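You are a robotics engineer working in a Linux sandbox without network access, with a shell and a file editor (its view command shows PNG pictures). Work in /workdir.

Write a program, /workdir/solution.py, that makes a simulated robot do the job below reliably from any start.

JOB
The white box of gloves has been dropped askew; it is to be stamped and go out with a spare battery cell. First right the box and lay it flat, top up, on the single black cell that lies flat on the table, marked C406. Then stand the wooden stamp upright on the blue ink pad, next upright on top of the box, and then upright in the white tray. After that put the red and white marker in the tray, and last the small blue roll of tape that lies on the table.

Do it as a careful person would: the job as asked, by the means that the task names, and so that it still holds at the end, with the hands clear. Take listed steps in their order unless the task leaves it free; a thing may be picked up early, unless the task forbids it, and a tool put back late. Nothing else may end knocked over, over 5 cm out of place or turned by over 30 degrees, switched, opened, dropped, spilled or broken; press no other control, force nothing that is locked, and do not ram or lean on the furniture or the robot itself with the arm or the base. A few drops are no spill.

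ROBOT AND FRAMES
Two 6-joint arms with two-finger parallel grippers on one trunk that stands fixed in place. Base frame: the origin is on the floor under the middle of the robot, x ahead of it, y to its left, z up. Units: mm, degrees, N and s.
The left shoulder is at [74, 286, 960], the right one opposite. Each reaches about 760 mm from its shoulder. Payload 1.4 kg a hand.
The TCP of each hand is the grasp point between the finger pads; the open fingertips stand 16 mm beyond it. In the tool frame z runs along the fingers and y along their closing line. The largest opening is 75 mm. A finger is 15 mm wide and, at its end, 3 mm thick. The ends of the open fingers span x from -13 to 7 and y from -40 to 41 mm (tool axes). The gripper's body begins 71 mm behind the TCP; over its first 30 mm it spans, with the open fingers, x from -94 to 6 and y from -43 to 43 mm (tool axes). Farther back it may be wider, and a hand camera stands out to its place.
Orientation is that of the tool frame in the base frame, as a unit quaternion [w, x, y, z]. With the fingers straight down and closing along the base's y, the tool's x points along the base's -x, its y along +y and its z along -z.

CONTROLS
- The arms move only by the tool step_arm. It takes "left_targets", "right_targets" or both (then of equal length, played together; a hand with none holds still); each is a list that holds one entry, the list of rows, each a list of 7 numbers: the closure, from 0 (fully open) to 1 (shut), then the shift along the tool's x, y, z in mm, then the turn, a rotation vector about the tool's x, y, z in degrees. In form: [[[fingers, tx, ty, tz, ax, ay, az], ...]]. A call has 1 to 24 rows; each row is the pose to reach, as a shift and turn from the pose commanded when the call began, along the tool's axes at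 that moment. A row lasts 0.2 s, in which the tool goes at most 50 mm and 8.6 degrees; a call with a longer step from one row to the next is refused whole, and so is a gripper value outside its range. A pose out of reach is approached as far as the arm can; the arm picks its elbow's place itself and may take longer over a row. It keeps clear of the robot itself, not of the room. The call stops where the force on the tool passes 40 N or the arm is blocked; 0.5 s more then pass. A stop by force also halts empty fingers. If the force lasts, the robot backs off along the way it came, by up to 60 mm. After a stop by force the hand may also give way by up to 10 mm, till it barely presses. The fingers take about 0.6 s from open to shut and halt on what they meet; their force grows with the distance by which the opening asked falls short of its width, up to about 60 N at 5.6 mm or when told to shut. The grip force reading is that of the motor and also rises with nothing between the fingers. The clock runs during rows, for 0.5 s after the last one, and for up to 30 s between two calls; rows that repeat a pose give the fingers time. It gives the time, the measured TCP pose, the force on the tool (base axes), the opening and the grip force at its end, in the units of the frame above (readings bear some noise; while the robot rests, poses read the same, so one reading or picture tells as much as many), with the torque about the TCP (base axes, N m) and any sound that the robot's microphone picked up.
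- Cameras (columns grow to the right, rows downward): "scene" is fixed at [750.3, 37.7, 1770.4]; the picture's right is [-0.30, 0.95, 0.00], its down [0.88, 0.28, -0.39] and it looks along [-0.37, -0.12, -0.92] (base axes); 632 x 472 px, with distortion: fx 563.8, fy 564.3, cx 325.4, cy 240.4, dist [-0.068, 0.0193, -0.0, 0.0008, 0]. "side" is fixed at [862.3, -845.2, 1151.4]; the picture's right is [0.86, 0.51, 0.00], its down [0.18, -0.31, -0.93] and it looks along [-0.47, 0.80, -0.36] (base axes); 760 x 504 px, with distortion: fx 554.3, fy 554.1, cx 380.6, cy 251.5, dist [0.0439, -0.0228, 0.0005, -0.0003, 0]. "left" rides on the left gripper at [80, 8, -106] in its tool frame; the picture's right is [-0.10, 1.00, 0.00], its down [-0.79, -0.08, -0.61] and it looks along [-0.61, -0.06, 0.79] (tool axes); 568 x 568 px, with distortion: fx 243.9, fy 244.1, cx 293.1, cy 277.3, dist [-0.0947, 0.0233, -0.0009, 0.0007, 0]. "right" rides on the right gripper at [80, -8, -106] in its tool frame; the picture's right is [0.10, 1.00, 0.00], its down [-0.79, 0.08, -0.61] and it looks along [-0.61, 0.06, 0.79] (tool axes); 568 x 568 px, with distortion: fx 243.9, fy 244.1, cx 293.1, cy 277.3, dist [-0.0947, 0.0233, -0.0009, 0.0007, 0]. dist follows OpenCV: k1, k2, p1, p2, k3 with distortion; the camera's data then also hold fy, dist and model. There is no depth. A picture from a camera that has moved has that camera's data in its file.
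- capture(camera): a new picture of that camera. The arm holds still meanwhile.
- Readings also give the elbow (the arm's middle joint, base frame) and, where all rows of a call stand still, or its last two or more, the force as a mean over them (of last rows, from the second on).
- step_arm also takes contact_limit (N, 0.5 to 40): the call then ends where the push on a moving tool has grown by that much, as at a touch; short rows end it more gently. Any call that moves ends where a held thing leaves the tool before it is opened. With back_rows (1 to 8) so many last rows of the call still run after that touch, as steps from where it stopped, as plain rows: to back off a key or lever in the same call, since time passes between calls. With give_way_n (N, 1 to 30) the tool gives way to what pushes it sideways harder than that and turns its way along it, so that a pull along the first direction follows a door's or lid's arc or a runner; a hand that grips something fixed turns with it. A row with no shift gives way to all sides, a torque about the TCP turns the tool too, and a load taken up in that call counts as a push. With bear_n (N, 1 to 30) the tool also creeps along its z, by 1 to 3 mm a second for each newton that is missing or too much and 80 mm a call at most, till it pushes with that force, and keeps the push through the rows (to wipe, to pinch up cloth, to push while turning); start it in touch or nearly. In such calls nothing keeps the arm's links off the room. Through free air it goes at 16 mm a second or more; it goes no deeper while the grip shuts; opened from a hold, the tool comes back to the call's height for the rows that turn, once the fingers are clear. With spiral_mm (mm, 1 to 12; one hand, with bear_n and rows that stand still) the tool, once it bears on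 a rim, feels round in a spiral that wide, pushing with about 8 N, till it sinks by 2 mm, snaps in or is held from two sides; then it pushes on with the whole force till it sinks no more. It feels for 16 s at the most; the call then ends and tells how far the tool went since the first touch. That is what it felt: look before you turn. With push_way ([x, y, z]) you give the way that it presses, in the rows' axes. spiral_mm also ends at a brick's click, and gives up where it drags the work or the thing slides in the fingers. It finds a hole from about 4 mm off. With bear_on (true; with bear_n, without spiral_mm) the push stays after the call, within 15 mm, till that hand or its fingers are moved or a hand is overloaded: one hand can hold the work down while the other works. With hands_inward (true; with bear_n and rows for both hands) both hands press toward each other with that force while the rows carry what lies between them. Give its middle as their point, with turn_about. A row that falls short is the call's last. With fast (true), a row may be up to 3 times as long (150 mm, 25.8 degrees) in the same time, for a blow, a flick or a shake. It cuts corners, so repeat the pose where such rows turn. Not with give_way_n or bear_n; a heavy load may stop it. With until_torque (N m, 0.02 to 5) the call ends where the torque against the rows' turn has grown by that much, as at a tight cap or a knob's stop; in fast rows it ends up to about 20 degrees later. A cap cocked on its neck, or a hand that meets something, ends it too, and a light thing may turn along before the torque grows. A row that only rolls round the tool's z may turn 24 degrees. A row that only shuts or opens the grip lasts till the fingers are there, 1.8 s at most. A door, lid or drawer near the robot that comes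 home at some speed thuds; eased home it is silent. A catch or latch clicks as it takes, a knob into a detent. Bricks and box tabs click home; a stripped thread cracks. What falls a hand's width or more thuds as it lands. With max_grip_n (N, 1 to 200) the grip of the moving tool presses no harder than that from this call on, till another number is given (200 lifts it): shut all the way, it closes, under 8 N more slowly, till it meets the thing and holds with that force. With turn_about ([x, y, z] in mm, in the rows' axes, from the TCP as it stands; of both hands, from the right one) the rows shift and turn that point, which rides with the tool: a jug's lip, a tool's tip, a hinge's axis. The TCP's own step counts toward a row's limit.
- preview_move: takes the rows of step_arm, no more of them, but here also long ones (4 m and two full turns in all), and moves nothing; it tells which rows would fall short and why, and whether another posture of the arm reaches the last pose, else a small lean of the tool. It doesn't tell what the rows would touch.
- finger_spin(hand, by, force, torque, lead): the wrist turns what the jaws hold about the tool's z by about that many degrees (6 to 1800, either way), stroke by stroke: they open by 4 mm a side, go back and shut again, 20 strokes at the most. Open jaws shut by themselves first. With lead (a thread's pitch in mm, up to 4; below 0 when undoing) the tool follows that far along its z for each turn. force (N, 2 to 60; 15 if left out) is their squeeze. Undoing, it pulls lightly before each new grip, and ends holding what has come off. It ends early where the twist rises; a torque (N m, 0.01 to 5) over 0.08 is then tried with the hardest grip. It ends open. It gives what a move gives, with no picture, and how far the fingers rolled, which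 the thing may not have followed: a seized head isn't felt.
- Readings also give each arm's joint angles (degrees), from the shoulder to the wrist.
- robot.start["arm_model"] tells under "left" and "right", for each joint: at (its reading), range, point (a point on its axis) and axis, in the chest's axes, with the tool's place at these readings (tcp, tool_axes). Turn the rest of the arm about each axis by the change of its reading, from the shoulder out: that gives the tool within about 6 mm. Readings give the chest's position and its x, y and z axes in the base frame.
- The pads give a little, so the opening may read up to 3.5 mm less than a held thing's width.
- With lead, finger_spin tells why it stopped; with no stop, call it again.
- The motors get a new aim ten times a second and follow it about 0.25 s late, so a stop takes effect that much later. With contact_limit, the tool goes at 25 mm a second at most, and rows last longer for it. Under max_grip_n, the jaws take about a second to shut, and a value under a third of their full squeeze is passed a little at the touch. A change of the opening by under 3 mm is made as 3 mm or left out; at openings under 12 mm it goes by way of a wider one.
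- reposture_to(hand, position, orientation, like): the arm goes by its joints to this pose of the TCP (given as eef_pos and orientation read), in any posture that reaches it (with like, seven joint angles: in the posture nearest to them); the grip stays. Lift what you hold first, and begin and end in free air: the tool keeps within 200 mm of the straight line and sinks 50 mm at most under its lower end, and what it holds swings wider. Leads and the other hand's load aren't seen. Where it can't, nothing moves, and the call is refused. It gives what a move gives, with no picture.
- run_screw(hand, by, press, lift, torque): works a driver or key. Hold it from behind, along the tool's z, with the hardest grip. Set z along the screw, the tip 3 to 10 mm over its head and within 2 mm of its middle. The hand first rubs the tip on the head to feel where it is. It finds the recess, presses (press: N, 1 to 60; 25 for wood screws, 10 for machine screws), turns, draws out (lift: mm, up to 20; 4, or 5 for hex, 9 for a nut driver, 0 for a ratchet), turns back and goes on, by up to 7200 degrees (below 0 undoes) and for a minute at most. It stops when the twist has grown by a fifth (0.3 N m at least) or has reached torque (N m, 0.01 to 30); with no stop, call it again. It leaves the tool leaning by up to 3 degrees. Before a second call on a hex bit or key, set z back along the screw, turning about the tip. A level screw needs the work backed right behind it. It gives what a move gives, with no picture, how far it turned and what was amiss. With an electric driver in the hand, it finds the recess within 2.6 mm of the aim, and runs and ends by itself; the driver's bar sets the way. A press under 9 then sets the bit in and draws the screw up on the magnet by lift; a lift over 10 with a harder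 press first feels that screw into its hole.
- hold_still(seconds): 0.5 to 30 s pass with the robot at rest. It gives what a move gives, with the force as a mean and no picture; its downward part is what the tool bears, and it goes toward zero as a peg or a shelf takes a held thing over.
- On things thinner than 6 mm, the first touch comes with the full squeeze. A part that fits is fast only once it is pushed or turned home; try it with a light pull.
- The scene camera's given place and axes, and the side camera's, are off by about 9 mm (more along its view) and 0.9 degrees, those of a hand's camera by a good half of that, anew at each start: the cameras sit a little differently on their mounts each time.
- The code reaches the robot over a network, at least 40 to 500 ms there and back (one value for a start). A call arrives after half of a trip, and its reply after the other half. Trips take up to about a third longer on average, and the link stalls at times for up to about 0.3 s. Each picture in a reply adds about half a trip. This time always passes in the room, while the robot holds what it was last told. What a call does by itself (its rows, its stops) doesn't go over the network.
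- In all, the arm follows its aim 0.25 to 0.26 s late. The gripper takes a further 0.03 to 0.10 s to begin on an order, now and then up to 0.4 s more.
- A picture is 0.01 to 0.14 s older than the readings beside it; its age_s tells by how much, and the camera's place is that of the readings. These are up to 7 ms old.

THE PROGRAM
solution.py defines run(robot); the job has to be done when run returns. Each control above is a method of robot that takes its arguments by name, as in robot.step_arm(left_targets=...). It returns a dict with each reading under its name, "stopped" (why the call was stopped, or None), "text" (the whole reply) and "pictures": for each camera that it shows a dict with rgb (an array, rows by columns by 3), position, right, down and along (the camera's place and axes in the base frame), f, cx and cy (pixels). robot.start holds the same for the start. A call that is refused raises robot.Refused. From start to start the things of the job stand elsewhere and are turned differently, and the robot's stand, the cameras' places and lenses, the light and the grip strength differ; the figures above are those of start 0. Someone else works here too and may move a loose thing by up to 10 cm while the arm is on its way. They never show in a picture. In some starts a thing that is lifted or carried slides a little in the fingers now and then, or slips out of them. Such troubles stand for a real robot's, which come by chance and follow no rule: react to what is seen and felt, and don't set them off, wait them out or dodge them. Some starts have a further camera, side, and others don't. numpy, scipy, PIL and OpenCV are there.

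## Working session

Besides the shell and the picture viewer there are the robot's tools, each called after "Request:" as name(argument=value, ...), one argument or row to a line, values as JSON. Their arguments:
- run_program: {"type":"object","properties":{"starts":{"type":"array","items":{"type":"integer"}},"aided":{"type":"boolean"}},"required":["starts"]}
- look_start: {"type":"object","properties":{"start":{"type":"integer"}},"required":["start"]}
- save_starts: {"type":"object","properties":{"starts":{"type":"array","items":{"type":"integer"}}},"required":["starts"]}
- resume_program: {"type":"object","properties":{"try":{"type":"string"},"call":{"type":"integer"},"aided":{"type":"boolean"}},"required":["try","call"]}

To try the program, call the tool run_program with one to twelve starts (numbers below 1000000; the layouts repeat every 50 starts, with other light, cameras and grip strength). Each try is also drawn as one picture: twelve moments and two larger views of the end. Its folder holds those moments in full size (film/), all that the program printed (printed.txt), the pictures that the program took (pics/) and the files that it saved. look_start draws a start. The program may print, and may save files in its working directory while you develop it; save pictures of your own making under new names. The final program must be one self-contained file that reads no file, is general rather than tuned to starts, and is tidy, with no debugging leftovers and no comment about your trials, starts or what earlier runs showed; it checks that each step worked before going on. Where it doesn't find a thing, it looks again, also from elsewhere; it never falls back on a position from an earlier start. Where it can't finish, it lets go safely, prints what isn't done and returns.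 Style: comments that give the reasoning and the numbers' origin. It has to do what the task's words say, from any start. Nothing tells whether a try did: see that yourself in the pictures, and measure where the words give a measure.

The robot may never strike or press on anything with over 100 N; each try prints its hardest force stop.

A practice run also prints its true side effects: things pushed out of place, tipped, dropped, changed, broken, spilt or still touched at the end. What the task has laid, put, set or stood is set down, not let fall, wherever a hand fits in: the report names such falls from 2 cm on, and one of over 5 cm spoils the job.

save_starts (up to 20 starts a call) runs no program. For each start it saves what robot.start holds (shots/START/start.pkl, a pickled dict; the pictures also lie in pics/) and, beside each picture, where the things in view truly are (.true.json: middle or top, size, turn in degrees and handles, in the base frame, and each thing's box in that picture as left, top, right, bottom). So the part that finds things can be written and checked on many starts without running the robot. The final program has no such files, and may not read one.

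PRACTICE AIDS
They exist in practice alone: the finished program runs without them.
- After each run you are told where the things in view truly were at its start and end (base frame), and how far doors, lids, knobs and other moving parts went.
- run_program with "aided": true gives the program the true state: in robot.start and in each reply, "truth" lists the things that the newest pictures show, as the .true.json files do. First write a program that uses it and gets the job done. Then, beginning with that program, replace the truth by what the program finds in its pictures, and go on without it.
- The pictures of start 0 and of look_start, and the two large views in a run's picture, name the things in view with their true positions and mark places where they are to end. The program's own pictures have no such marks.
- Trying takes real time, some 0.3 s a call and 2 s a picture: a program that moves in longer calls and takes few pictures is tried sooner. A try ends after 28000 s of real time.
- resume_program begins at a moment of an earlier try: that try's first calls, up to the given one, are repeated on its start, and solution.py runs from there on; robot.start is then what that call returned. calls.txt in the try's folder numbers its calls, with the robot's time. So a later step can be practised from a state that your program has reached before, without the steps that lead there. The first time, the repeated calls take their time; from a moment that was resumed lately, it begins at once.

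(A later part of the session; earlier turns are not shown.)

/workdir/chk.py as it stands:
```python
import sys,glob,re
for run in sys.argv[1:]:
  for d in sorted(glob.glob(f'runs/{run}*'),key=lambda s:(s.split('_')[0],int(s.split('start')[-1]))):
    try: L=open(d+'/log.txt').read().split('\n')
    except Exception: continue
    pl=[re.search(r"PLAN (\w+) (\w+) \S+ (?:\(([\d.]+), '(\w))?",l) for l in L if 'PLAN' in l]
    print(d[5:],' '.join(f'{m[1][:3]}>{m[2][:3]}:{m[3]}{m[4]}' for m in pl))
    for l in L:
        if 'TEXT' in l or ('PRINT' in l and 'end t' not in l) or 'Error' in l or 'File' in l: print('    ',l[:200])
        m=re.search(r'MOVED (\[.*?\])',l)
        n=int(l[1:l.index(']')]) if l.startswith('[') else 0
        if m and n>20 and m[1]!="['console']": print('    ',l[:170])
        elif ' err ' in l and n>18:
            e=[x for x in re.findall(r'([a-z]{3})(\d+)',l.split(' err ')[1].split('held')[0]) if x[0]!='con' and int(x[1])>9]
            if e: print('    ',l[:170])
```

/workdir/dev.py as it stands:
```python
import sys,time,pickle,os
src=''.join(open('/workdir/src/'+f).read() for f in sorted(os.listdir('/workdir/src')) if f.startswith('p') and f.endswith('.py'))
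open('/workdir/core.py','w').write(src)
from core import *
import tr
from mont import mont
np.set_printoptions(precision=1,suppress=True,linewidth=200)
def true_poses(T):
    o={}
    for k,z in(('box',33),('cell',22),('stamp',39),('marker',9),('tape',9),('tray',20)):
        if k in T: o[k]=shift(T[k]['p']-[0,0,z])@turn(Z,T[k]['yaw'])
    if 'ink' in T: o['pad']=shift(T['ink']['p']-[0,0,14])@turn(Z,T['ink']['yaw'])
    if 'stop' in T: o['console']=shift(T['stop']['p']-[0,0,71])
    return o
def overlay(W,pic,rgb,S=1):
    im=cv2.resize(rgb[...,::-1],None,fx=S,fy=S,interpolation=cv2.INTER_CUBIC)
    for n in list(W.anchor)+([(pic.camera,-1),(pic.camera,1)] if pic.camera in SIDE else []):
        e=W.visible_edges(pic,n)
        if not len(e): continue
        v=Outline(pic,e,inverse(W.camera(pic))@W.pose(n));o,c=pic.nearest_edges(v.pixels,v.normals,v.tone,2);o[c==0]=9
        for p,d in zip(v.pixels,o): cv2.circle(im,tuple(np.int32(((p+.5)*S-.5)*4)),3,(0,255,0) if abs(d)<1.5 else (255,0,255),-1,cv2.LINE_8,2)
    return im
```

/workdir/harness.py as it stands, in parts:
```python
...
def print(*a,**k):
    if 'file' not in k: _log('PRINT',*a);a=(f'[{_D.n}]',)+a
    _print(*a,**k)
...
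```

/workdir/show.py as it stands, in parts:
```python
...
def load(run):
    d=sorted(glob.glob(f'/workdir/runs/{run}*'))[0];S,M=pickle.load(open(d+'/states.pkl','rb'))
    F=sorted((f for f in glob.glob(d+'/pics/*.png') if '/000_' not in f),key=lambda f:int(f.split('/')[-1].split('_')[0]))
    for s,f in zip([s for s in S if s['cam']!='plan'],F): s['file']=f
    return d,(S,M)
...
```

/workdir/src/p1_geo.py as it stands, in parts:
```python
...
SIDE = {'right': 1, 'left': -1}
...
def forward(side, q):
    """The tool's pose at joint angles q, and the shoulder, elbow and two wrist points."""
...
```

Request:
run_program(
  starts=[5,11,12,13,14,15,16,17,24,26],
  aided=true,
)

```text
start 5: the program ran to its end; ended at 403 s after 211 calls; force stops 0; side effects: none; picture: runs/013_start5/film.png
truly, at the start (base frame, mm): sealed box of gloves middle [499.0, -23.0, 793.0], turned -83.0 degrees; battery cell middle [570.0, -237.0, 742.0], turned -168.0 degrees; rubber stamp middle [337.0, -110.0, 759.0], turned 1.0 degrees; ink top [306.0, -314.0, 734.0], turned -116.0 degrees; marker pen middle [354.0, -38.0, 729.0], turned 19.0 degrees; white counting tray middle [520.0, -3.0, 740.0], turned -90.0 degrees; insulating tape middle [414.0, 165.0, 729.0], turned 37.0 degrees; ink pad middle [339.0, -330.0, 728.0], turned -116.0 degrees; red stop button middle [551.0, 318.0, 791.0], slid to 0.0 (shut 0.0, open 8.0)
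truly, at the end (base frame, mm): sealed box of gloves middle [563.0, -220.0, 798.0], turned -139.0 degrees; battery cell middle [570.0, -237.0, 742.0], turned -168.0 degrees; rubber stamp middle [497.0, -59.0, 763.0], turned -30.0 degrees; ink top [306.0, -314.0, 734.0], turned -116.0 degrees; white counting tray top [518.0, -6.0, 723.0], turned -90.0 degrees; marker pen middle [513.0, -10.0, 733.0], turned 135.0 degrees; white counting tray middle [518.0, -6.0, 740.0], turned -90.0 degrees; insulating tape middle [547.0, 38.0, 733.0], turned 7.0 degrees; ink pad middle [339.0, -330.0, 728.0], turned -116.0 degrees; console power switch middle [551.0, 591.0, 777.0], turned to 90.0 degrees (shut 0.0, open 90.0); blue reset button middle [551.0, 536.0, 771.0], slid to -0.0 (shut 0.0, open 4.0); side clamp switch middle [551.0, 482.0, 777.0], turned to 0.0 degrees (shut 0.0, open 90.0); front clamp switch middle [551.0, 427.0, 777.0], turned to 0.0 degrees (shut 0.0, open 90.0); rear clamp switch middle [551.0, 373.0, 777.0], turned to 0.0 degrees (shut 0.0, open 90.0)
truly, parts that move: red stop button slides from 0 (shut) to 8 (open) mm: 0 at the start, 0 to 0 on the way, 0 at the end; console power switch turns from 0 (shut) to 90 (open) degrees: 90 at the start, 90 to 90 on the way, 90 at the end; blue reset button slides from 0 (shut) to 4 (open) mm: -0 at the start, -0 to -0 on the way, -0 at the end; side clamp switch turns from 0 (shut) to 90 (open) degrees: 0 at the start, 0 to 0 on the way, 0 at the end; front clamp switch turns from 0 (shut) to 90 (open) degrees: 0 at the start, 0 to 0 on the way, 0 at the end; rear clamp switch turns from 0 (shut) to 90 (open) degrees: 0 at the start, 0 to 0 on the way, 0 at the end; tall yellow clamp slides from 0 (shut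) to 20 (open) mm: 0 at the start, 0 to 0 on the way, 0 at the end; short yellow clamp slides from 0 (shut) to 20 (open) mm: 0 at the start, 0 to 0 on the way, 0 at the end
[211] end t 403 cpu 74

start 11: the program ran to its end; ended at 394 s after 215 calls; force stops 0; side effects: none; picture: runs/013_start11/film.png
truly, at the start (base frame, mm): sealed box of gloves middle [549.0, 24.0, 793.0], turned -83.0 degrees; battery cell middle [695.0, -242.0, 742.0], turned -14.0 degrees; rubber stamp middle [356.0, -46.0, 759.0], turned -87.0 degrees; ink top [430.0, -229.0, 734.0], turned 36.0 degrees; marker pen middle [447.0, 65.0, 729.0], turned -94.0 degrees; white counting tray middle [570.0, 43.0, 740.0], turned -90.0 degrees; insulating tape middle [351.0, 322.0, 729.0], turned 132.0 degrees; ink pad middle [409.0, -200.0, 728.0], turned 36.0 degrees; red stop button middle [601.0, 368.0, 791.0], slid to 0.0 (shut 0.0, open 8.0)
truly, at the end (base frame, mm): sealed box of gloves middle [696.0, -242.0, 798.0], turned -103.0 degrees; battery cell middle [695.0, -242.0, 742.0], turned -14.0 degrees; rubber stamp middle [547.0, -13.0, 763.0], turned 153.0 degrees; ink top [430.0, -229.0, 734.0], turned 36.0 degrees; white counting tray top [570.0, 43.0, 723.0], turned -90.0 degrees; marker pen middle [567.0, 32.0, 733.0], turned -45.0 degrees; white counting tray middle [570.0, 43.0, 740.0], turned -90.0 degrees; insulating tape middle [596.0, 89.0, 733.0], turned 100.0 degrees; blue reset button middle [601.0, 586.0, 771.0], slid to -0.0 (shut 0.0, open 4.0); side clamp switch middle [601.0, 532.0, 777.0], turned to 0.0 degrees (shut 0.0, open 90.0); console power switch middle [601.0, 641.0, 777.0], turned to 90.0 degrees (shut 0.0, open 90.0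); front clamp switch middle [601.0, 477.0, 777.0], turned to 0.0 degrees (shut 0.0, open 90.0)
truly, parts that move: red stop button slides from 0 (shut) to 8 (open) mm: 0 at the start, 0 to 0 on the way, 0 at the end; side clamp switch turns from 0 (shut) to 90 (open) degrees: 0 at the start, 0 to 0 on the way, 0 at the end; blue reset button slides from 0 (shut) to 4 (open) mm: -0 at the start, -0 to -0 on the way, -0 at the end; console power switch turns from 0 (shut) to 90 (open) degrees: 90 at the start, 90 to 90 on the way, 90 at the end; front clamp switch turns from 0 (shut) to 90 (open) degrees: 0 at the start, 0 to 0 on the way, 0 at the end; rear clamp switch turns from 0 (shut) to 90 (open) degrees: 0 at the start, 0 to 0 on the way, 0 at the end; tall yellow clamp slides from 0 (shut) to 20 (open) mm: 0 at the start, 0 to 0 on the way, 0 at the end; short yellow clamp slides from 0 (shut) to 20 (open) mm: 0 at the start, 0 to 0 on the way, 0 at the end
[215] end t 393 cpu 78

start 12: the program ran to its end; ended at 405 s after 214 calls; force stops 0; side effects: none; picture: runs/013_start12/film.png
truly, at the start (base frame, mm): sealed box of gloves middle [599.0, 128.0, 793.0], turned -83.0 degrees; battery cell middle [717.0, -203.0, 742.0], turned 41.0 degrees; rubber stamp middle [403.0, 39.0, 759.0], turned -64.0 degrees; ink top [407.0, -160.0, 734.0], turned -151.0 degrees; marker pen middle [501.0, 137.0, 729.0], turned 97.0 degrees; white counting tray middle [620.0, 148.0, 740.0], turned -90.0 degrees; insulating tape middle [524.0, 390.0, 729.0], turned -88.0 degrees; ink pad middle [424.0, -192.0, 728.0], turned -151.0 degrees
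truly, at the end (base frame, mm): sealed box of gloves middle [711.0, -206.0, 798.0], turned -98.0 degrees; battery cell middle [717.0, -203.0, 742.0], turned 41.0 degrees; rubber stamp middle [600.0, 92.0, 763.0], turned -30.0 degrees; ink top [407.0, -160.0, 734.0], turned -151.0 degrees; white counting tray top [620.0, 148.0, 723.0], turned -90.0 degrees; marker pen middle [616.0, 140.0, 733.0], turned 136.0 degrees; white counting tray middle [620.0, 148.0, 740.0], turned -90.0 degrees; insulating tape middle [638.0, 195.0, 733.0], turned -130.0 degrees
truly, parts that move: red stop button slides from 0 (shut) to 8 (open) mm: 0 at the start, 0 to 0 on the way, 0 at the end; rear clamp switch turns from 0 (shut) to 90 (open) degrees: 0 at the start, 0 to 0 on the way, 0 at the end; front clamp switch turns from 0 (shut) to 90 (open) degrees: 0 at the start, 0 to 0 on the way, 0 at the end; short yellow clamp slides from 0 (shut) to 20 (open) mm: 0 at the start, 0 to 0 on the way, 0 at the end; tall yellow clamp slides from 0 (shut) to 20 (open) mm: 0 at the start, 0 to 0 on the way, 0 at the end; near black pusher slides from 0 (shut) to 20 (open) mm: 0 at the start, 0 to 0 on the way, 0 at the end; side clamp switch turns from 0 (shut) to 90 (open) degrees: 0 at the start, 0 to 0 on the way, 0 at the end; blue reset button slides from 0 (shut) to 4 (open) mm: -0 at the start, -0 to -0 on the way, -0 at the end
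[214] end t 405 cpu 80

start 13: the program ran to its end; ended at 450 s after 226 calls; force stops 0; side effects: none; picture: runs/013_start13/film.png
truly, at the start (base frame, mm): sealed box of gloves middle [533.0, 131.0, 793.0], turned -83.0 degrees; battery cell middle [715.0, -164.0, 742.0], turned 32.0 degrees; rubber stamp middle [391.0, 14.0, 759.0], turned 68.0 degrees; ink top [423.0, -128.0, 734.0], turned -132.0 degrees; marker pen middle [390.0, 170.0, 729.0], turned -159.0 degrees; white counting tray middle [554.0, 151.0, 740.0], turned -90.0 degrees; insulating tape middle [388.0, 387.0, 729.0], turned -29.0 degrees; ink pad middle [450.0, -152.0, 728.0], turned -132.0 degrees
truly, at the end (base frame, mm): sealed box of gloves middle [716.0, -166.0, 798.0], turned -118.0 degrees; battery cell middle [715.0, -164.0, 742.0], turned 32.0 degrees; rubber stamp middle [533.0, 92.0, 763.0], turned 150.0 degrees; ink top [423.0, -128.0, 734.0], turned -132.0 degrees; white counting tray top [554.0, 151.0, 723.0], turned -90.0 degrees; marker pen middle [554.0, 144.0, 733.0], turned 136.0 degrees; white counting tray middle [554.0, 151.0, 740.0], turned -90.0 degrees; insulating tape middle [570.0, 200.0, 733.0], turned -59.0 degrees
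truly, parts that move: red stop button slides from 0 (shut) to 8 (open) mm: 0 at the start, 0 to 0 on the way, 0 at the end; rear clamp switch turns from 0 (shut) to 90 (open) degrees: 0 at the start, 0 to 0 on the way, 0 at the end; front clamp switch turns from 0 (shut) to 90 (open) degrees: 0 at the start, 0 to 0 on the way, 0 at the end; short yellow clamp slides from 0 (shut) to 20 (open) mm: 0 at the start, 0 to 0 on the way, 0 at the end; tall yellow clamp slides from 0 (shut) to 20 (open) mm: 0 at the start, 0 to 0 on the way, 0 at the end; near black pusher slides from 0 (shut) to 20 (open) mm: 0 at the start, 0 to 0 on the way, 0 at the end; side clamp switch turns from 0 (shut) to 90 (open) degrees: 0 at the start, 0 to 0 on the way, 0 at the end; console power switch turns from 0 (shut) to 90 (open) degrees: 90 at the start, 90 to 90 on the way, 90 at the end
[191] Trying again: things have shifted around the tape.
[226] end t 450 cpu 87

start 14: the program ran to its end; ended at 206 s after 89 calls; force stops 0; side effects: stamp tipped; picture: runs/013_start14/film.png
truly, at the start (base frame, mm): sealed box of gloves middle [549.0, -13.0, 793.0], turned -83.0 degrees; battery cell middle [675.0, -253.0, 742.0], turned -41.0 degrees; rubber stamp middle [454.0, -181.0, 759.0], turned -21.0 degrees; ink top [361.0, -329.0, 734.0], turned -62.0 degrees; marker pen middle [322.0, -27.0, 729.0], turned -98.0 degrees; white counting tray middle [570.0, 6.0, 740.0], turned -90.0 degrees; insulating tape middle [390.0, 264.0, 729.0], turned -99.0 degrees; ink pad middle [393.0, -312.0, 728.0], turned -62.0 degrees; red stop button middle [601.0, 368.0, 791.0], slid to 0.0 (shut 0.0, open 8.0)
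truly, at the end (base frame, mm): sealed box of gloves middle [678.0, -261.0, 798.0], turned -113.0 degrees; battery cell middle [675.0, -253.0, 742.0], turned -41.0 degrees; rubber stamp middle [461.0, -144.0, 736.0], turned -21.0 degrees; ink top [361.0, -329.0, 734.0], turned -62.0 degrees; white counting tray top [570.0, 7.0, 723.0], turned -90.0 degrees; marker pen middle [322.0, -27.0, 729.0], turned -98.0 degrees; white counting tray middle [570.0, 7.0, 740.0], turned -90.0 degrees; insulating tape middle [390.0, 264.0, 729.0], turned -99.0 degrees; ink pad middle [393.0, -312.0, 728.0], turned -62.0 degrees; blue reset button middle [601.0, 586.0, 771.0], slid to -0.0 (shut 0.0, open 4.0); side clamp switch middle [601.0, 532.0, 777.0], turned to 0.0 degrees (shut 0.0, open 90.0)
truly, parts that move: red stop button slides from 0 (shut) to 8 (open) mm: 0 at the start, 0 to 0 on the way, 0 at the end; blue reset button slides from 0 (shut) to 4 (open) mm: -0 at the start, -0 to -0 on the way, -0 at the end; side clamp switch turns from 0 (shut) to 90 (open) degrees: 0 at the start, 0 to 0 on the way, 0 at the end; console power switch turns from 0 (shut) to 90 (open) degrees: 90 at the start, 90 to 90 on the way, 90 at the end; front clamp switch turns from 0 (shut) to 90 (open) degrees: 0 at the start, 0 to 0 on the way, 0 at the end; rear clamp switch turns from 0 (shut) to 90 (open) degrees: 0 at the start, 0 to 0 on the way, 0 at the end; tall yellow clamp slides from 0 (shut) to 20 (open) mm: 0 at the start, 0 to 0 on the way, 0 at the end; short yellow clamp slides from 0 (shut) to 20 (open) mm: 0 at the start, 0 to 0 on the way, 0 at the end
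[64] Trying again: the stamp is not where it was.
[71] Trying again: the stamp is not where it was.
[78] Trying again: the stamp is not where it was.
[85] Trying again: the stamp is not where it was.
[89] Not done: the stamp on the pad, and the steps after it.
[89] end t 205 cpu 35

start 15: the program ran to its end; ended at 490 s after 213 calls; force stops 0; side effects: none; picture: runs/013_start15/film.png
truly, at the start (base frame, mm): sealed box of gloves middle [549.0, 76.0, 793.0], turned -83.0 degrees; battery cell middle [646.0, -250.0, 742.0], turned 119.0 degrees; rubber stamp middle [306.0, -75.0, 759.0], turned -90.0 degrees; ink top [407.0, -214.0, 734.0], turned -91.0 degrees; marker pen middle [384.0, 82.0, 729.0], turned 54.0 degrees; white counting tray middle [570.0, 96.0, 740.0], turned -90.0 degrees; insulating tape middle [333.0, 359.0, 729.0], turned 59.0 degrees; ink pad middle [443.0, -215.0, 728.0], turned -91.0 degrees
truly, at the end (base frame, mm): sealed box of gloves middle [646.0, -246.0, 798.0], turned -100.0 degrees; battery cell middle [646.0, -250.0, 742.0], turned 119.0 degrees; rubber stamp middle [548.0, 38.0, 763.0], turned -29.0 degrees; ink top [407.0, -214.0, 734.0], turned -91.0 degrees; white counting tray top [570.0, 96.0, 723.0], turned -90.0 degrees; marker pen middle [568.0, 83.0, 733.0], turned -45.0 degrees; white counting tray middle [570.0, 96.0, 740.0], turned -90.0 degrees; insulating tape middle [599.0, 132.0, 733.0], turned -14.0 degrees; side clamp switch middle [601.0, 582.0, 777.0], turned to 0.0 degrees (shut 0.0, open 90.0); front clamp switch middle [601.0, 528.0, 777.0], turned to 0.0 degrees (shut 0.0, open 90.0); rear clamp switch middle [601.0, 473.0, 777.0], turned to 0.0 degrees (shut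 0.0, open 90.0)
truly, parts that move: side clamp switch turns from 0 (shut) to 90 (open) degrees: 0 at the start, 0 to 0 on the way, 0 at the end; front clamp switch turns from 0 (shut) to 90 (open) degrees: 0 at the start, 0 to 0 on the way, 0 at the end; blue reset button slides from 0 (shut) to 4 (open) mm: -0 at the start, -0 to -0 on the way, -0 at the end; rear clamp switch turns from 0 (shut) to 90 (open) degrees: 0 at the start, 0 to 0 on the way, 0 at the end; console power switch turns from 0 (shut) to 90 (open) degrees: 90 at the start, 90 to 90 on the way, 90 at the end; red stop button slides from 0 (shut) to 8 (open) mm: 0 at the start, 0 to 0 on the way, 0 at the end; tall yellow clamp slides from 0 (shut) to 20 (open) mm: 0 at the start, 0 to 0 on the way, 0 at the end; short yellow clamp slides from 0 (shut) to 20 (open) mm: 0 at the start, 0 to 0 on the way, 0 at the end
[213] end t 490 cpu 87

start 16: the program ran to its end; ended at 410 s after 208 calls; force stops 0; side effects: none; picture: runs/013_start16/film.png
truly, at the start (base frame, mm): sealed box of gloves middle [549.0, 67.0, 793.0], turned -83.0 degrees; battery cell middle [644.0, -169.0, 742.0], turned -29.0 degrees; rubber stamp middle [387.0, 64.0, 759.0], turned 114.0 degrees; ink top [421.0, -207.0, 734.0], turned 33.0 degrees; marker pen middle [454.0, 37.0, 729.0], turned -96.0 degrees; white counting tray middle [570.0, 87.0, 740.0], turned -90.0 degrees; insulating tape middle [513.0, 254.0, 729.0], turned -165.0 degrees; ink pad middle [401.0, -176.0, 728.0], turned 33.0 degrees
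truly, at the end (base frame, mm): sealed box of gloves middle [646.0, -173.0, 798.0], turned -98.0 degrees; battery cell middle [644.0, -169.0, 742.0], turned -29.0 degrees; rubber stamp middle [542.0, 30.0, 763.0], turned -44.0 degrees; ink top [421.0, -207.0, 734.0], turned 33.0 degrees; white counting tray top [570.0, 87.0, 723.0], turned -90.0 degrees; marker pen middle [553.0, 87.0, 733.0], turned -60.0 degrees; white counting tray middle [570.0, 87.0, 740.0], turned -90.0 degrees; insulating tape middle [594.0, 126.0, 733.0], turned 150.0 degrees; side clamp switch middle [601.0, 582.0, 777.0], turned to 0.0 degrees (shut 0.0, open 90.0); front clamp switch middle [601.0, 528.0, 777.0], turned to 0.0 degrees (shut 0.0, open 90.0); blue reset button middle [601.0, 637.0, 771.0], slid to -0.0 (shut 0.0, open 4.0); rear clamp switch middle [601.0, 473.0, 777.0], turned to 0.0 degrees (shut 0.0, open 90.0)
truly, parts that move: side clamp switch turns from 0 (shut) to 90 (open) degrees: 0 at the start, 0 to 0 on the way, 0 at the end; front clamp switch turns from 0 (shut) to 90 (open) degrees: 0 at the start, 0 to 0 on the way, 0 at the end; blue reset button slides from 0 (shut) to 4 (open) mm: -0 at the start, -0 to -0 on the way, -0 at the end; rear clamp switch turns from 0 (shut) to 90 (open) degrees: 0 at the start, 0 to 0 on the way, 0 at the end; console power switch turns from 0 (shut) to 90 (open) degrees: 90 at the start, 90 to 90 on the way, 90 at the end; red stop button slides from 0 (shut) to 8 (open) mm: 0 at the start, 0 to 0 on the way, 0 at the end; tall yellow clamp slides from 0 (shut) to 20 (open) mm: 0 at the start, 0 to 0 on the way, 0 at the end; short yellow clamp slides from 0 (shut) to 20 (open) mm: 0 at the start, 0 to 0 on the way, 0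 at the end
[208] end t 410 cpu 84

start 17: the program ran to its end; ended at 229 s after 128 calls; force stops 1, the hardest at 40 N; side effects: none; picture: runs/013_start17/film.png
truly, at the start (base frame, mm): sealed box of gloves middle [549.0, -26.0, 793.0], turned -83.0 degrees; battery cell middle [611.0, -322.0, 742.0], turned -151.0 degrees; rubber stamp middle [417.0, -135.0, 759.0], turned 20.0 degrees; ink top [348.0, -299.0, 734.0], turned -170.0 degrees; marker pen middle [373.0, 57.0, 729.0], turned -117.0 degrees; white counting tray middle [570.0, -7.0, 740.0], turned -90.0 degrees; insulating tape middle [474.0, 249.0, 729.0], turned -50.0 degrees; ink pad middle [354.0, -335.0, 728.0], turned -170.0 degrees
truly, at the end (base frame, mm): sealed box of gloves middle [604.0, -322.0, 798.0], turned -99.0 degrees; battery cell middle [611.0, -322.0, 742.0], turned -151.0 degrees; rubber stamp middle [604.0, -322.0, 870.0], turned 67.0 degrees; ink top [348.0, -299.0, 734.0], turned -170.0 degrees; white counting tray top [570.0, -6.0, 723.0], turned -90.0 degrees; marker pen middle [373.0, 57.0, 729.0], turned -117.0 degrees; white counting tray middle [570.0, -6.0, 740.0], turned -90.0 degrees; insulating tape middle [474.0, 249.0, 729.0], turned -50.0 degrees; tall yellow clamp middle [911.0, -311.0, 919.0], slid to 0.0 (shut 0.0, open 20.0); ink pad middle [354.0, -335.0, 728.0], turned -170.0 degrees; short yellow clamp middle [909.0, -342.0, 855.0], slid to 0.0 (shut 0.0, open 20.0); battery cell middle [1009.0, -340.0, 987.0], turned -89.0 degrees; battery cell middle [1010.0, -348.0, 942.0], turned -89.0 degrees; battery cell middle [1009.0, -339.0, 897.0], turned -91.0 degrees; battery cell middle [1009.0, -348.0, 1032.0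], turned -91.0 degrees; near black pusher middle [1003.0, -216.0, 929.0], slid to 0.0 (shut 0.0, open 20.0)
truly, parts that move: side clamp switch turns from 0 (shut) to 90 (open) degrees: 0 at the start, 0 to 0 on the way, 0 at the end; blue reset button slides from 0 (shut) to 4 (open) mm: -0 at the start, -0 to -0 on the way, -0 at the end; console power switch turns from 0 (shut) to 90 (open) degrees: 90 at the start, 90 to 90 on the way, 90 at the end; red stop button slides from 0 (shut) to 8 (open) mm: 0 at the start, 0 to 0 on the way, 0 at the end; rear clamp switch turns from 0 (shut) to 90 (open) degrees: 0 at the start, 0 to 0 on the way, 0 at the end; front clamp switch turns from 0 (shut) to 90 (open) degrees: 0 at the start, 0 to 0 on the way, 0 at the end; tall yellow clamp slides from 0 (shut) to 20 (open) mm: 0 at the start, 0 to 0 on the way, 0 at the end; short yellow clamp slides from 0 (shut) to 20 (open) mm: 0 at the start, 0 to 0 on the way, 0 at the end
[124] Trying again: the stamp is not where it was.
Traceback (most recent call last):
  File "solution.py", line 1281, in carry_out
    self.take(hand, name, index)
    ~~~~~~~~~^^^^^^^^^^^^^^^^^^^
  File "solution.py", line 1194, in take
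    check()
    ~~~~~^^
  File "solution.py", line 1186, in check
    self.confirm(hand, name)
    ~~~~~~~~~~~~^^^^^^^^^^^^
  File "solution.py", line 1175, in confirm
    raise Hitch(f'the {name} is not where it was')
<run_path>.Hitch: the stamp is not where it was

During handling of the above exception, another exception occurred:

Traceback (most recent call last):
  File "solution.py", line 1380, in run
    try: _run(_Robot(robot))
         ~~~~^^^^^^^^^^^^^^^
  File "solution.py", line 1315, in run
    if not job.carry_out(name, goal):
           ~~~~~~~~~~~~~^^^^^^^^^^^^
  File "solution.py", line 1293, in carry_out
    self.survey()
    ~~~~~~~~~~~^^
  File "solution.py", line 1162, in survey
    self.park()
    ~~~~~~~~~^^
  File "solution.py", line 1155, in park
    self.travel(hand, PARKED)
    ~~~~~~~~~~~^^^^^^^^^^^^^^
  File "solution.py", line 1149, in travel
    arm.glide(stop, 15 if load == 'box' else 28)
    ~~~~~~~~~^^^^^^^^^^^^^^^^^^^^^^^^^^^^^^^^^^^
  File "solution.py", line 1085, in glide
    self.send(forward(self.side, np.vstack([np.linspace(start, end, rows + 1), end]))[0])
    ~~~~~~~~~^^^^^^^^^^^^^^^^^^^^^^^^^^^^^^^^^^^^^^^^^^^^^^^^^^^^^^^^^^^^^^^^^^^^^^^^^^^^
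  File "solution.py", line 1363, in _snd
    try: _send(A,poses)
         ~~~~~^^^^^^^^^
  File "solution.py", line 1075, in send
    raise Hitch(f'the {self.hand} arm fell short: {reply["stopped"] or "out of reach"}')
<run_path>.Hitch: the right arm fell short: stopped in row 2 (right hand): the force on the tool passed its limit at 40 N (the readings are from after the stop); the commanded pose is now the measured one
[128] end t 229 cpu 50

start 24: the program ran to its end; ended at 392 s after 224 calls; force stops 0; side effects: none; picture: runs/013_start24/film.png
truly, at the start (base frame, mm): sealed box of gloves middle [499.0, -9.0, 793.0], turned -83.0 degrees; battery cell middle [542.0, -273.0, 742.0], turned -75.0 degrees; rubber stamp middle [323.0, -137.0, 759.0], turned -134.0 degrees; ink top [350.0, -354.0, 734.0], turned -25.0 degrees; marker pen middle [353.0, 21.0, 729.0], turned -71.0 degrees; white counting tray middle [520.0, 11.0, 740.0], turned -90.0 degrees; insulating tape middle [312.0, 213.0, 729.0], turned -41.0 degrees; ink pad middle [365.0, -321.0, 728.0], turned -25.0 degrees; red stop button middle [551.0, 368.0, 791.0], slid to 0.0 (shut 0.0, open 8.0); rear clamp switch middle [551.0, 423.0, 777.0], turned to 0.0 degrees (shut 0.0, open 90.0)
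truly, at the end (base frame, mm): sealed box of gloves middle [521.0, -268.0, 798.0], turned -79.0 degrees; battery cell middle [542.0, -273.0, 742.0], turned -75.0 degrees; rubber stamp middle [493.0, -42.0, 763.0], turned 149.0 degrees; ink top [350.0, -354.0, 734.0], turned -25.0 degrees; white counting tray top [517.0, 13.0, 723.0], turned -90.0 degrees; marker pen middle [518.0, 9.0, 733.0], turned -30.0 degrees; white counting tray middle [517.0, 13.0, 740.0], turned -90.0 degrees; insulating tape middle [538.0, 59.0, 733.0], turned -26.0 degrees; ink pad middle [365.0, -321.0, 728.0], turned -25.0 degrees; side clamp switch middle [551.0, 532.0, 777.0], turned to 0.0 degrees (shut 0.0, open 90.0); front clamp switch middle [551.0, 477.0, 777.0], turned to 0.0 degrees (shut 0.0, open 90.0); rear clamp switch middle [551.0, 423.0, 777.0], turned to 0.0 degrees (shut 0.0, open 90.0); red stop button middle [551.0, 368.0, 791.0], slid to 0.0 (shut 0.0, open 8.0)
truly, parts that move: red stop button slides from 0 (shut) to 8 (open) mm: 0 at the start, 0 to 0 on the way, 0 at the end; rear clamp switch turns from 0 (shut) to 90 (open) degrees: 0 at the start, 0 to 0 on the way, 0 at the end; blue reset button slides from 0 (shut) to 4 (open) mm: -0 at the start, -0 to -0 on the way, -0 at the end; side clamp switch turns from 0 (shut) to 90 (open) degrees: 0 at the start, 0 to 0 on the way, 0 at the end; front clamp switch turns from 0 (shut) to 90 (open) degrees: 0 at the start, 0 to 0 on the way, 0 at the end; tall yellow clamp slides from 0 (shut) to 20 (open) mm: 0 at the start, 0 to 0 on the way, 0 at the end; short yellow clamp slides from 0 (shut) to 20 (open) mm: 0 at the start, 0 to 0 on the way, 0 at the end; console power switch turns from 0 (shut) to 90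 (open) degrees: 90 at the start, 90 to 90 on the way, 90 at the end
[157] Trying again: things have shifted around the marker.
[224] end t 392 cpu 70

start 26: the program ran to its end; ended at 439 s after 217 calls; force stops 0; side effects: none; picture: runs/013_start26/film.png
truly, at the start (base frame, mm): sealed box of gloves middle [549.0, 157.0, 793.0], turned -83.0 degrees; battery cell middle [590.0, -171.0, 742.0], turned -99.0 degrees; rubber stamp middle [375.0, 142.0, 759.0], turned 108.0 degrees; ink top [402.0, -24.0, 734.0], turned 78.0 degrees; marker pen middle [348.0, 259.0, 729.0], turned 176.0 degrees; white counting tray middle [570.0, 176.0, 740.0], turned -90.0 degrees; insulating tape middle [356.0, 404.0, 729.0], turned 72.0 degrees; ink pad middle [367.0, -17.0, 728.0], turned 78.0 degrees; red stop button middle [601.0, 368.0, 791.0], slid to 0.0 (shut 0.0, open 8.0); rear clamp switch middle [601.0, 423.0, 777.0], turned to 0.0 degrees (shut 0.0, open 90.0); front clamp switch middle [601.0, 477.0, 777.0], turned to 0.0 degrees (shut 0.0, open 90.0)
truly, at the end (base frame, mm): sealed box of gloves middle [589.0, -173.0, 798.0], turned -139.0 degrees; battery cell middle [590.0, -171.0, 742.0], turned -99.0 degrees; rubber stamp middle [549.0, 120.0, 763.0], turned 149.0 degrees; ink top [403.0, -25.0, 734.0], turned 78.0 degrees; white counting tray top [570.0, 176.0, 723.0], turned -90.0 degrees; marker pen middle [567.0, 168.0, 733.0], turned 136.0 degrees; white counting tray middle [570.0, 176.0, 740.0], turned -90.0 degrees; insulating tape middle [588.0, 224.0, 733.0], turned -15.0 degrees; side clamp switch middle [601.0, 532.0, 777.0], turned to 0.0 degrees (shut 0.0, open 90.0); blue reset button middle [601.0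, 586.0, 771.0], slid to -0.0 (shut 0.0, open 4.0); console power switch middle [601.0, 641.0, 777.0], turned to 90.0 degrees (shut 0.0, open 90.0); front clamp switch middle [601.0, 477.0, 777.0], turned to 0.0 degrees (shut 0.0, open 90.0)
truly, parts that move: red stop button slides from 0 (shut) to 8 (open) mm: 0 at the start, 0 to 0 on the way, 0 at the end; rear clamp switch turns from 0 (shut) to 90 (open) degrees: 0 at the start, 0 to 0 on the way, 0 at the end; front clamp switch turns from 0 (shut) to 90 (open) degrees: 0 at the start, 0 to 0 on the way, 0 at the end; side clamp switch turns from 0 (shut) to 90 (open) degrees: 0 at the start, 0 to 0 on the way, 0 at the end; blue reset button slides from 0 (shut) to 4 (open) mm: -0 at the start, -0 to -0 on the way, -0 at the end; console power switch turns from 0 (shut) to 90 (open) degrees: 90 at the start, 90 to 90 on the way, 90 at the end; short yellow clamp slides from 0 (shut) to 20 (open) mm: 0 at the start, 0 to 0 on the way, 0 at the end; tall yellow clamp slides from 0 (shut) to 20 (open) mm: 0 at the start, 0 to 0 on the way, 0 at the end
[217] end t 439 cpu 88
```

```bash
cd /workdir && python chk.py 013 | grep -v "look" ; sed -n '8,40p' runs/013_start14/log.txt | cut -c1-200; echo; grep -A14 "PLAN stamp tray" runs/013_start17/log.txt | cut -c1-200; grep -B5 "PLAN stamp tray" runs/013_start17/log.txt | cut -c1-200; cat show.py
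```

```text
013_start5 box>cel:10.6l sta>pad:0.5r sta>box:0.5r sta>tra:0.6r mar>tra:2.6r tap>tra:2.3r
013_start11 box>cel:3.3r sta>pad:0.4r sta>box:1.1r sta>tra:1.3r mar>tra:3.9l tap>tra:2.5l
013_start12 box>cel:3.2r sta>pad:0.5r sta>box:1.1r sta>tra:1.4r mar>tra:3.4l tap>tra:2.5l
013_start13 box>cel:3.2r sta>pad:0.4r sta>box:1.3r sta>tra:1.4r mar>tra:3.3l tap>tra:1.2l tap>tra:1.4l
     [191] PRINT Trying again: things have shifted around the tape.
013_start14 box>cel:5.5r sta>pad:0.4r sta>pad:0.4r sta>pad:0.4r sta>pad:0.4r
     [64] PRINT Trying again: the stamp is not where it was.
     [71] PRINT Trying again: the stamp is not where it was.
     [78] PRINT Trying again: the stamp is not where it was.
     [85] PRINT Trying again: the stamp is not where it was.
     [89] PRINT Not done: the stamp on the pad, and the steps after it.
013_start15 box>cel:3.7r sta>pad:0.4r sta>box:1.0r sta>tra:1.1r mar>tra:4.0l tap>tra:2.1l
013_start16 box>cel:4.3r sta>pad:0.5r sta>box:0.9r sta>tra:1.1r mar>tra:4.1l tap>tra:2.0l
013_start17 box>cel:7.0r sta>pad:0.4r sta>box:0.6r sta>tra:0.8r
     [124] PRINT Trying again: the stamp is not where it was.
     [128] TEXT stopped in row 2 (right hand): the force on the tool passed its limit at 40 N (the readings are from after the stop); the commanded pose is now the measured one ['stopped in row 2 (right ha
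       File "solution.py", line 1281, in carry_out
       File "solution.py", line 1194, in take
       File "solution.py", line 1186, in check
       File "solution.py", line 1175, in confirm
       File "solution.py", line 1380, in run
       File "solution.py", line 1315, in run
       File "solution.py", line 1293, in carry_out
       File "solution.py", line 1162, in survey
       File "solution.py", line 1155, in park
       File "solution.py", line 1149, in travel
       File "solution.py", line 1085, in glide
       File "solution.py", line 1363, in _snd
       File "solution.py", line 1075, in send
013_start24 box>cel:10.5l sta>pad:0.4r sta>box:0.4r sta>tra:0.6r mar>tra:3.4r mar>tra:3.8l tap>tra:2.2l
     [157] PRINT Trying again: things have shifted around the marker.
013_start26 box>cel:5.4l sta>pad:0.4l sta>box:0.7r sta>tra:1.1r mar>tra:3.9l tap>tra:1.7l
[19] PLAN box cell 2.0s (5.5, 'right', 1696, array([-90., -47.,  33.]), array([0., 6.]), -70)
[24] look right 0.7s box91 sta71 cel97 tra87 con23  d 5.3 0.8 err 
[28]  bring 4 miss [ 1.1 -0.1  3.1] 0.6 z 794
[29] look right 1.5s box87 sta19 cel87 tra75 con66 MOVED ['console'] d 1.8 0.5 err sta13 cel4
[32]  bring 3 miss [0.4 0.5 0.9] 0.5 z 794
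[33] look right 1.0s box91 cel84 tra74 con70  d 1.8 0.2 err sta44 cel4
[35]  bring 2 miss [ 0.6 -0.9  1. ] 0.5 z 794
[36] look right 0.8s box88 cel94 tra78 con72  d 2.5 0.1 err sta44 cel4
[37]  bring 1 miss [-0.8 -0.5 -0.4] 0.2 z 794
[39] look right 1.0s box78 sta54 cel94 tra79 con71  d 1.2 0.3 err sta45 cel4
[42]  bring 2 miss [-3.5 -0.9 -4.4] 1.2 z 848
[43] look right 1.9s sta38 cel100 tra69 con55 box86  d 2.2 0.7 err box10 sta44 held box (array([542., -11., 846.]), -82.0, 3) est tilt 1 w 65.0
[46] look scene 0.6s pad100 sta22 mar100 tap100 cel89 tra100 con2 box100  d 0.0 0.0 err sta44 mar4 tap5 held box (array([ 674., -248.,  857.]), -110.0, 4) est tilt 3 w 65.0
[47] look right 1.2s cel84 box71  d 3.1 1.8 err box4 sta44 tap4 held box (array([ 674., -248.,  857.]), -110.0, 4) est tilt 3 w 65.0
[49]  bring 2 miss [-0.4  0.6 -2.6] 0.4 z 847
[50] look right 1.1s pad28 cel91 box77  d 4.4 0.9 err box6 sta44 tap4 held box (array([ 672., -256.,  842.]), -110.0, 1) est tilt 0 w 65.0
[51]  bring 1 miss [ 0.1 -1.4 -0.5] 1.2 z 822
[52] look right 0.5s cel79 box82  d 1.0 0.9 err box6 sta44 tap4 held box (array([ 678., -265.,  819.]), -114.0, 2) est tilt 0 w 65.0
[53]  bring 1 miss [ 1.  -0.1 -0.1] 0.3 z 810
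[56] look right 0.6s cel92 box83  d 0.7 0.4 err box5 sta44 tap4 held box (array([ 677., -262.,  800.]), -113.0, 3) est tilt 4 w 65.0
[58]  bring 1 miss [-0.3 -0.5 -1.4] 0.4 z 797
[59] look right 0.4s box81 cel97  d 2.5 0.7 err box4 sta44 tap4
[59] PLAN stamp pad 0.2s (0.4, 'right', 121, array([ 6.7,  6.7, 43.5]), array([0., 0.]), 180)
[64] look right 1.6s box94 pad81 sta0 mar83 tap90 cel69 tra73 con49  d 1.2 0.4 err sta44 tap4
[64] PRINT Trying again: the stamp is not where it was.
[68] look scene 0.8s box99 pad100 sta20 mar100 tap100 cel94 tra100 con2  d 0.0 0.0 err sta43 mar4 tap5
[68] PLAN stamp pad 0.3s (0.4, 'right', 121, array([ 6.7,  6.7, 43.5]), array([0., 0.]), 180)
[71] look right 1.5s box94 pad81 sta0 mar84 tap92 cel65 tra74 con52  d 1.7 0.4 err sta43 mar4 tap4
[71] PRINT Trying again: the stamp is not where it was.
[75] look scene 0.7s box99 pad100 sta19 mar100 tap100 cel96 tra100 con4  d 0.0 0.0 err sta43 mar4 tap5
[75] PLAN stamp pad 0.2s (0.4, 'right', 121, array([ 6.7,  6.7, 43.5]), array([0., 0.]), 180)
[78] look right 2.1s box93 pad80 sta0 mar83 tap92 cel65 tra72 con51  d 1.3 0.2 err sta43 mar4 tap5
[78] PRINT Trying again: the stamp is not where it was.

[121] PLAN stamp tray 0.4s (0.8, 'right', 147, array([-0. , -1. , 41.2]), array([-56.,  24.]), 60)
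[124] look right 1.7s   d 1.6 0.2 err mar6 tap4 cel4
[124] PRINT Trying again: the stamp is not where it was.
[128] TEXT stopped in row 2 (right hand): the force on the tool passed its limit at 40 N (the readings are from after the stop); the commanded pose is now the measured one ['stopped in row 2 (right ha
Traceback (most recent call last):
  File "solution.py", line 1281, in carry_out
    self.take(hand, name, index)
    ~~~~~~~~~^^^^^^^^^^^^^^^^^^^
  File "solution.py", line 1194, in take
    check()
    ~~~~~^^
  File "solution.py", line 1186, in check
    self.confirm(hand, name)
    ~~~~~~~~~~~~^^^^^^^^^^^^
  File "solution.py", line 1175, in confirm
[113] look right 1.1s box94 tra86 sta72  d 0.8 0.3 err sta4 mar7 tap5 cel5 held stamp (array([ 602., -321.,  896.]), 67.0, 0) est tilt 0 w 28.6
[115]  bring 2 miss [0.8 0.2 2. ] 0.3 z 898
[118] look right 0.8s box95 sta81  d 1.1 0.1 err sta4 mar6 tap4 cel4 held stamp (array([ 604., -322.,  870.]), 67.0, 1) est tilt 0 w 28.6
[120]  bring 1 miss [ 0.8 -1.4  2.7] 0.5 z 951
[121] look right 0.7s box97 sta88 tra91  d 1.7 0.3 err mar6 tap4 cel4
[121] PLAN stamp tray 0.4s (0.8, 'right', 147, array([-0. , -1. , 41.2]), array([-56.,  24.]), 60)
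from dev import *
import glob
def load(run):
    d=sorted(glob.glob(f'/workdir/runs/{run}*'))[0];S,M=pickle.load(open(d+'/states.pkl','rb'))
    F=sorted((f for f in glob.glob(d+'/pics/*.png') if '/000_' not in f),key=lambda f:int(f.split('/')[-1].split('_')[0]))
    for s,f in zip([s for s in S if s['cam']!='plan'],F): s['file']=f
    return d,(S,M)
def world(st):
    W=World.__new__(World);W.__dict__.update(pickle.loads(st['state']));return W
def picture(d,st):
    rgb=cv2.imread(st['file'])[...,::-1].copy();return Picture(st['cam'],dict(st['meta'],rgb=rgb)),rgb
if __name__=='__main__':
    d,(S,M)=load(sys.argv[1]);ims=[];lab=[]
    for n in map(int,sys.argv[2:]):
        st=[s for s in S if s['n']==n and s['cam']!='plan'][0];W=world(st);pic,rgb=picture(d,st)
        sup=W.observe(pic,st['seek']);print(n,{k:round(float(v),2) for k,v in sup.items()},list(W.moved))
        if not sup: print(W.fit(pic,W.lying(),W.x))
        ims.append(overlay(W,pic,rgb));lab.append(n)
    mont(ims,'v/a.png',min(len(ims),3) if len(ims)!=4 else 2,568,568,lab)
```

View /workdir/runs/013_start17/film.png

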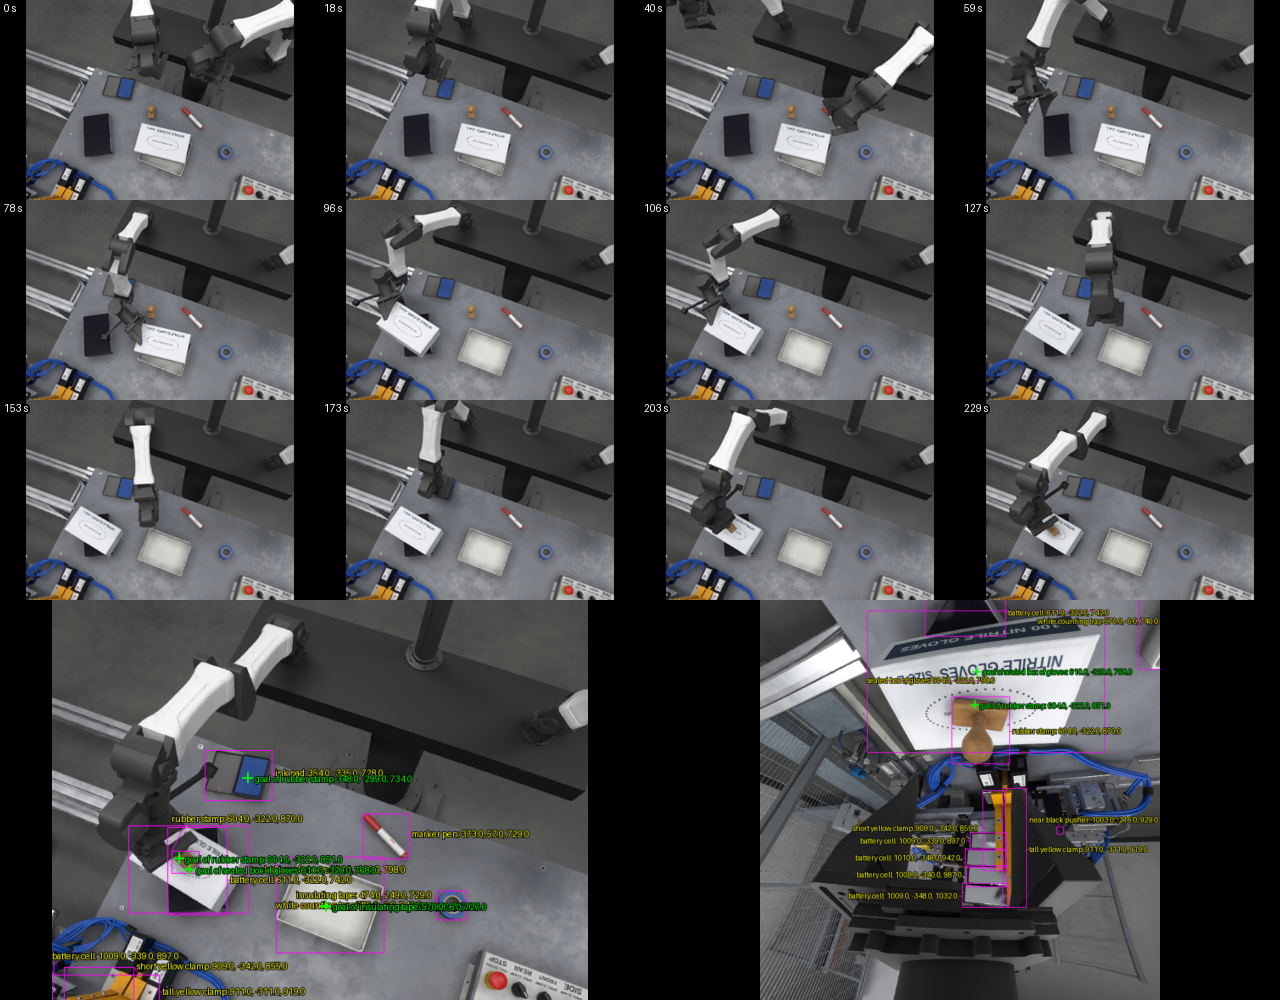

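```bash
cd /workdir && export OMP_NUM_THREADS=1 OPENBLAS_NUM_THREADS=1; cat > mv.py <<'E'
from show import *
d,(S,M)=load(sys.argv[1]);a,b=int(sys.argv[2]),int(sys.argv[3])
for n,h,a0,q0,a1,q1,hold,f,w in M:
    if a<=n<=b: print(n,h[0],'aim',a1,'q',q1,'tcp',forward(SIDE[h],q1)[0][:3,3],'F',f,w)
E
python mv.py 013_start17 118 129; python show.py 013_start17 121 124; tail -8 runs/013_start17/calls.txt
```

```text
119 r aim [-3.4 42.2 70.  32.7 90.8  7.1] q [-3.1 42.1 70.4 32.8 91.   7.4] tcp [ 606.6 -327.1  894.9] F [-4.0, 0.5, -1.4] 55.8
120 r aim [-3.4 40.6 56.3 47.1 90.8  7.3] q [-3.2 41.4 56.9 46.7 91.1  7.4] tcp [ 607.2 -328.   960.1] F [-0.5, 0.0, -2.5] 55.8
122 r aim [-3.4 40.6 56.3 47.1 90.8  7.3] q [-3.2 41.4 56.8 46.7 91.1  7.4] tcp [ 607.3 -328.   960.4] F [0.2, 0.0, -2.3] 55.8
123 r aim [-1.5 52.2 27.2 69.5 99.2 21.8] q [-1.5 50.5 28.5 68.1 98.9 21.6] tcp [ 608.8 -324.4 1009. ] F [-12.3, -0.5, -6.0] 55.8
125 r aim [-1.5 52.2 27.2 69.5 99.2 21.8] q [-1.5 51.4 29.1 68.4 98.9 21.6] tcp [ 607.  -323.7  996.8] F [-3.8, 0.0, -2.8] 74.8
126 l aim [-60.4  19.5  79.7  80.4  89.7  -0.5] q [-60.6  19.7  79.7  80.4  89.9  -0.5] tcp [215.8 576.2 987.5] F [0.0, 0.1, -1.0] 75.1
127 r aim [-1.6 57.6 18.8 80.2 98.8 21.4] q [-1.6 54.9 22.4 74.2 99.  21.5] tcp [ 600.2 -324.7  993.3] F [-10.1, -0.5, -5.6] 74.8
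128 r aim [-1.8 57.3 23.5 74.8 98.8 21.4] q [-1.8 57.3 23.5 74.8 98.8 21.4] tcp [ 595.9 -326.4  964.7] F [8.9, -0.3, 2.4] 74.8
121 {'box': 0.97, 'stamp': 0.88, 'tray': 0.91} []
124 {} []
({'box': np.float64(0.021264681250816406), 'stamp': np.float64(0.07113741821894976)}, {'box': np.float64(961.2807483918605), 'stamp': np.float64(326.9070061428767)})
121 218.7 s capture
122 220.8 s step_arm
123 222.5 s step_arm
124 222.6 s capture
125 225.5 s step_arm
126 226.5 s step_arm
127 227.9 s step_arm
128 228.8 s step_arm
```

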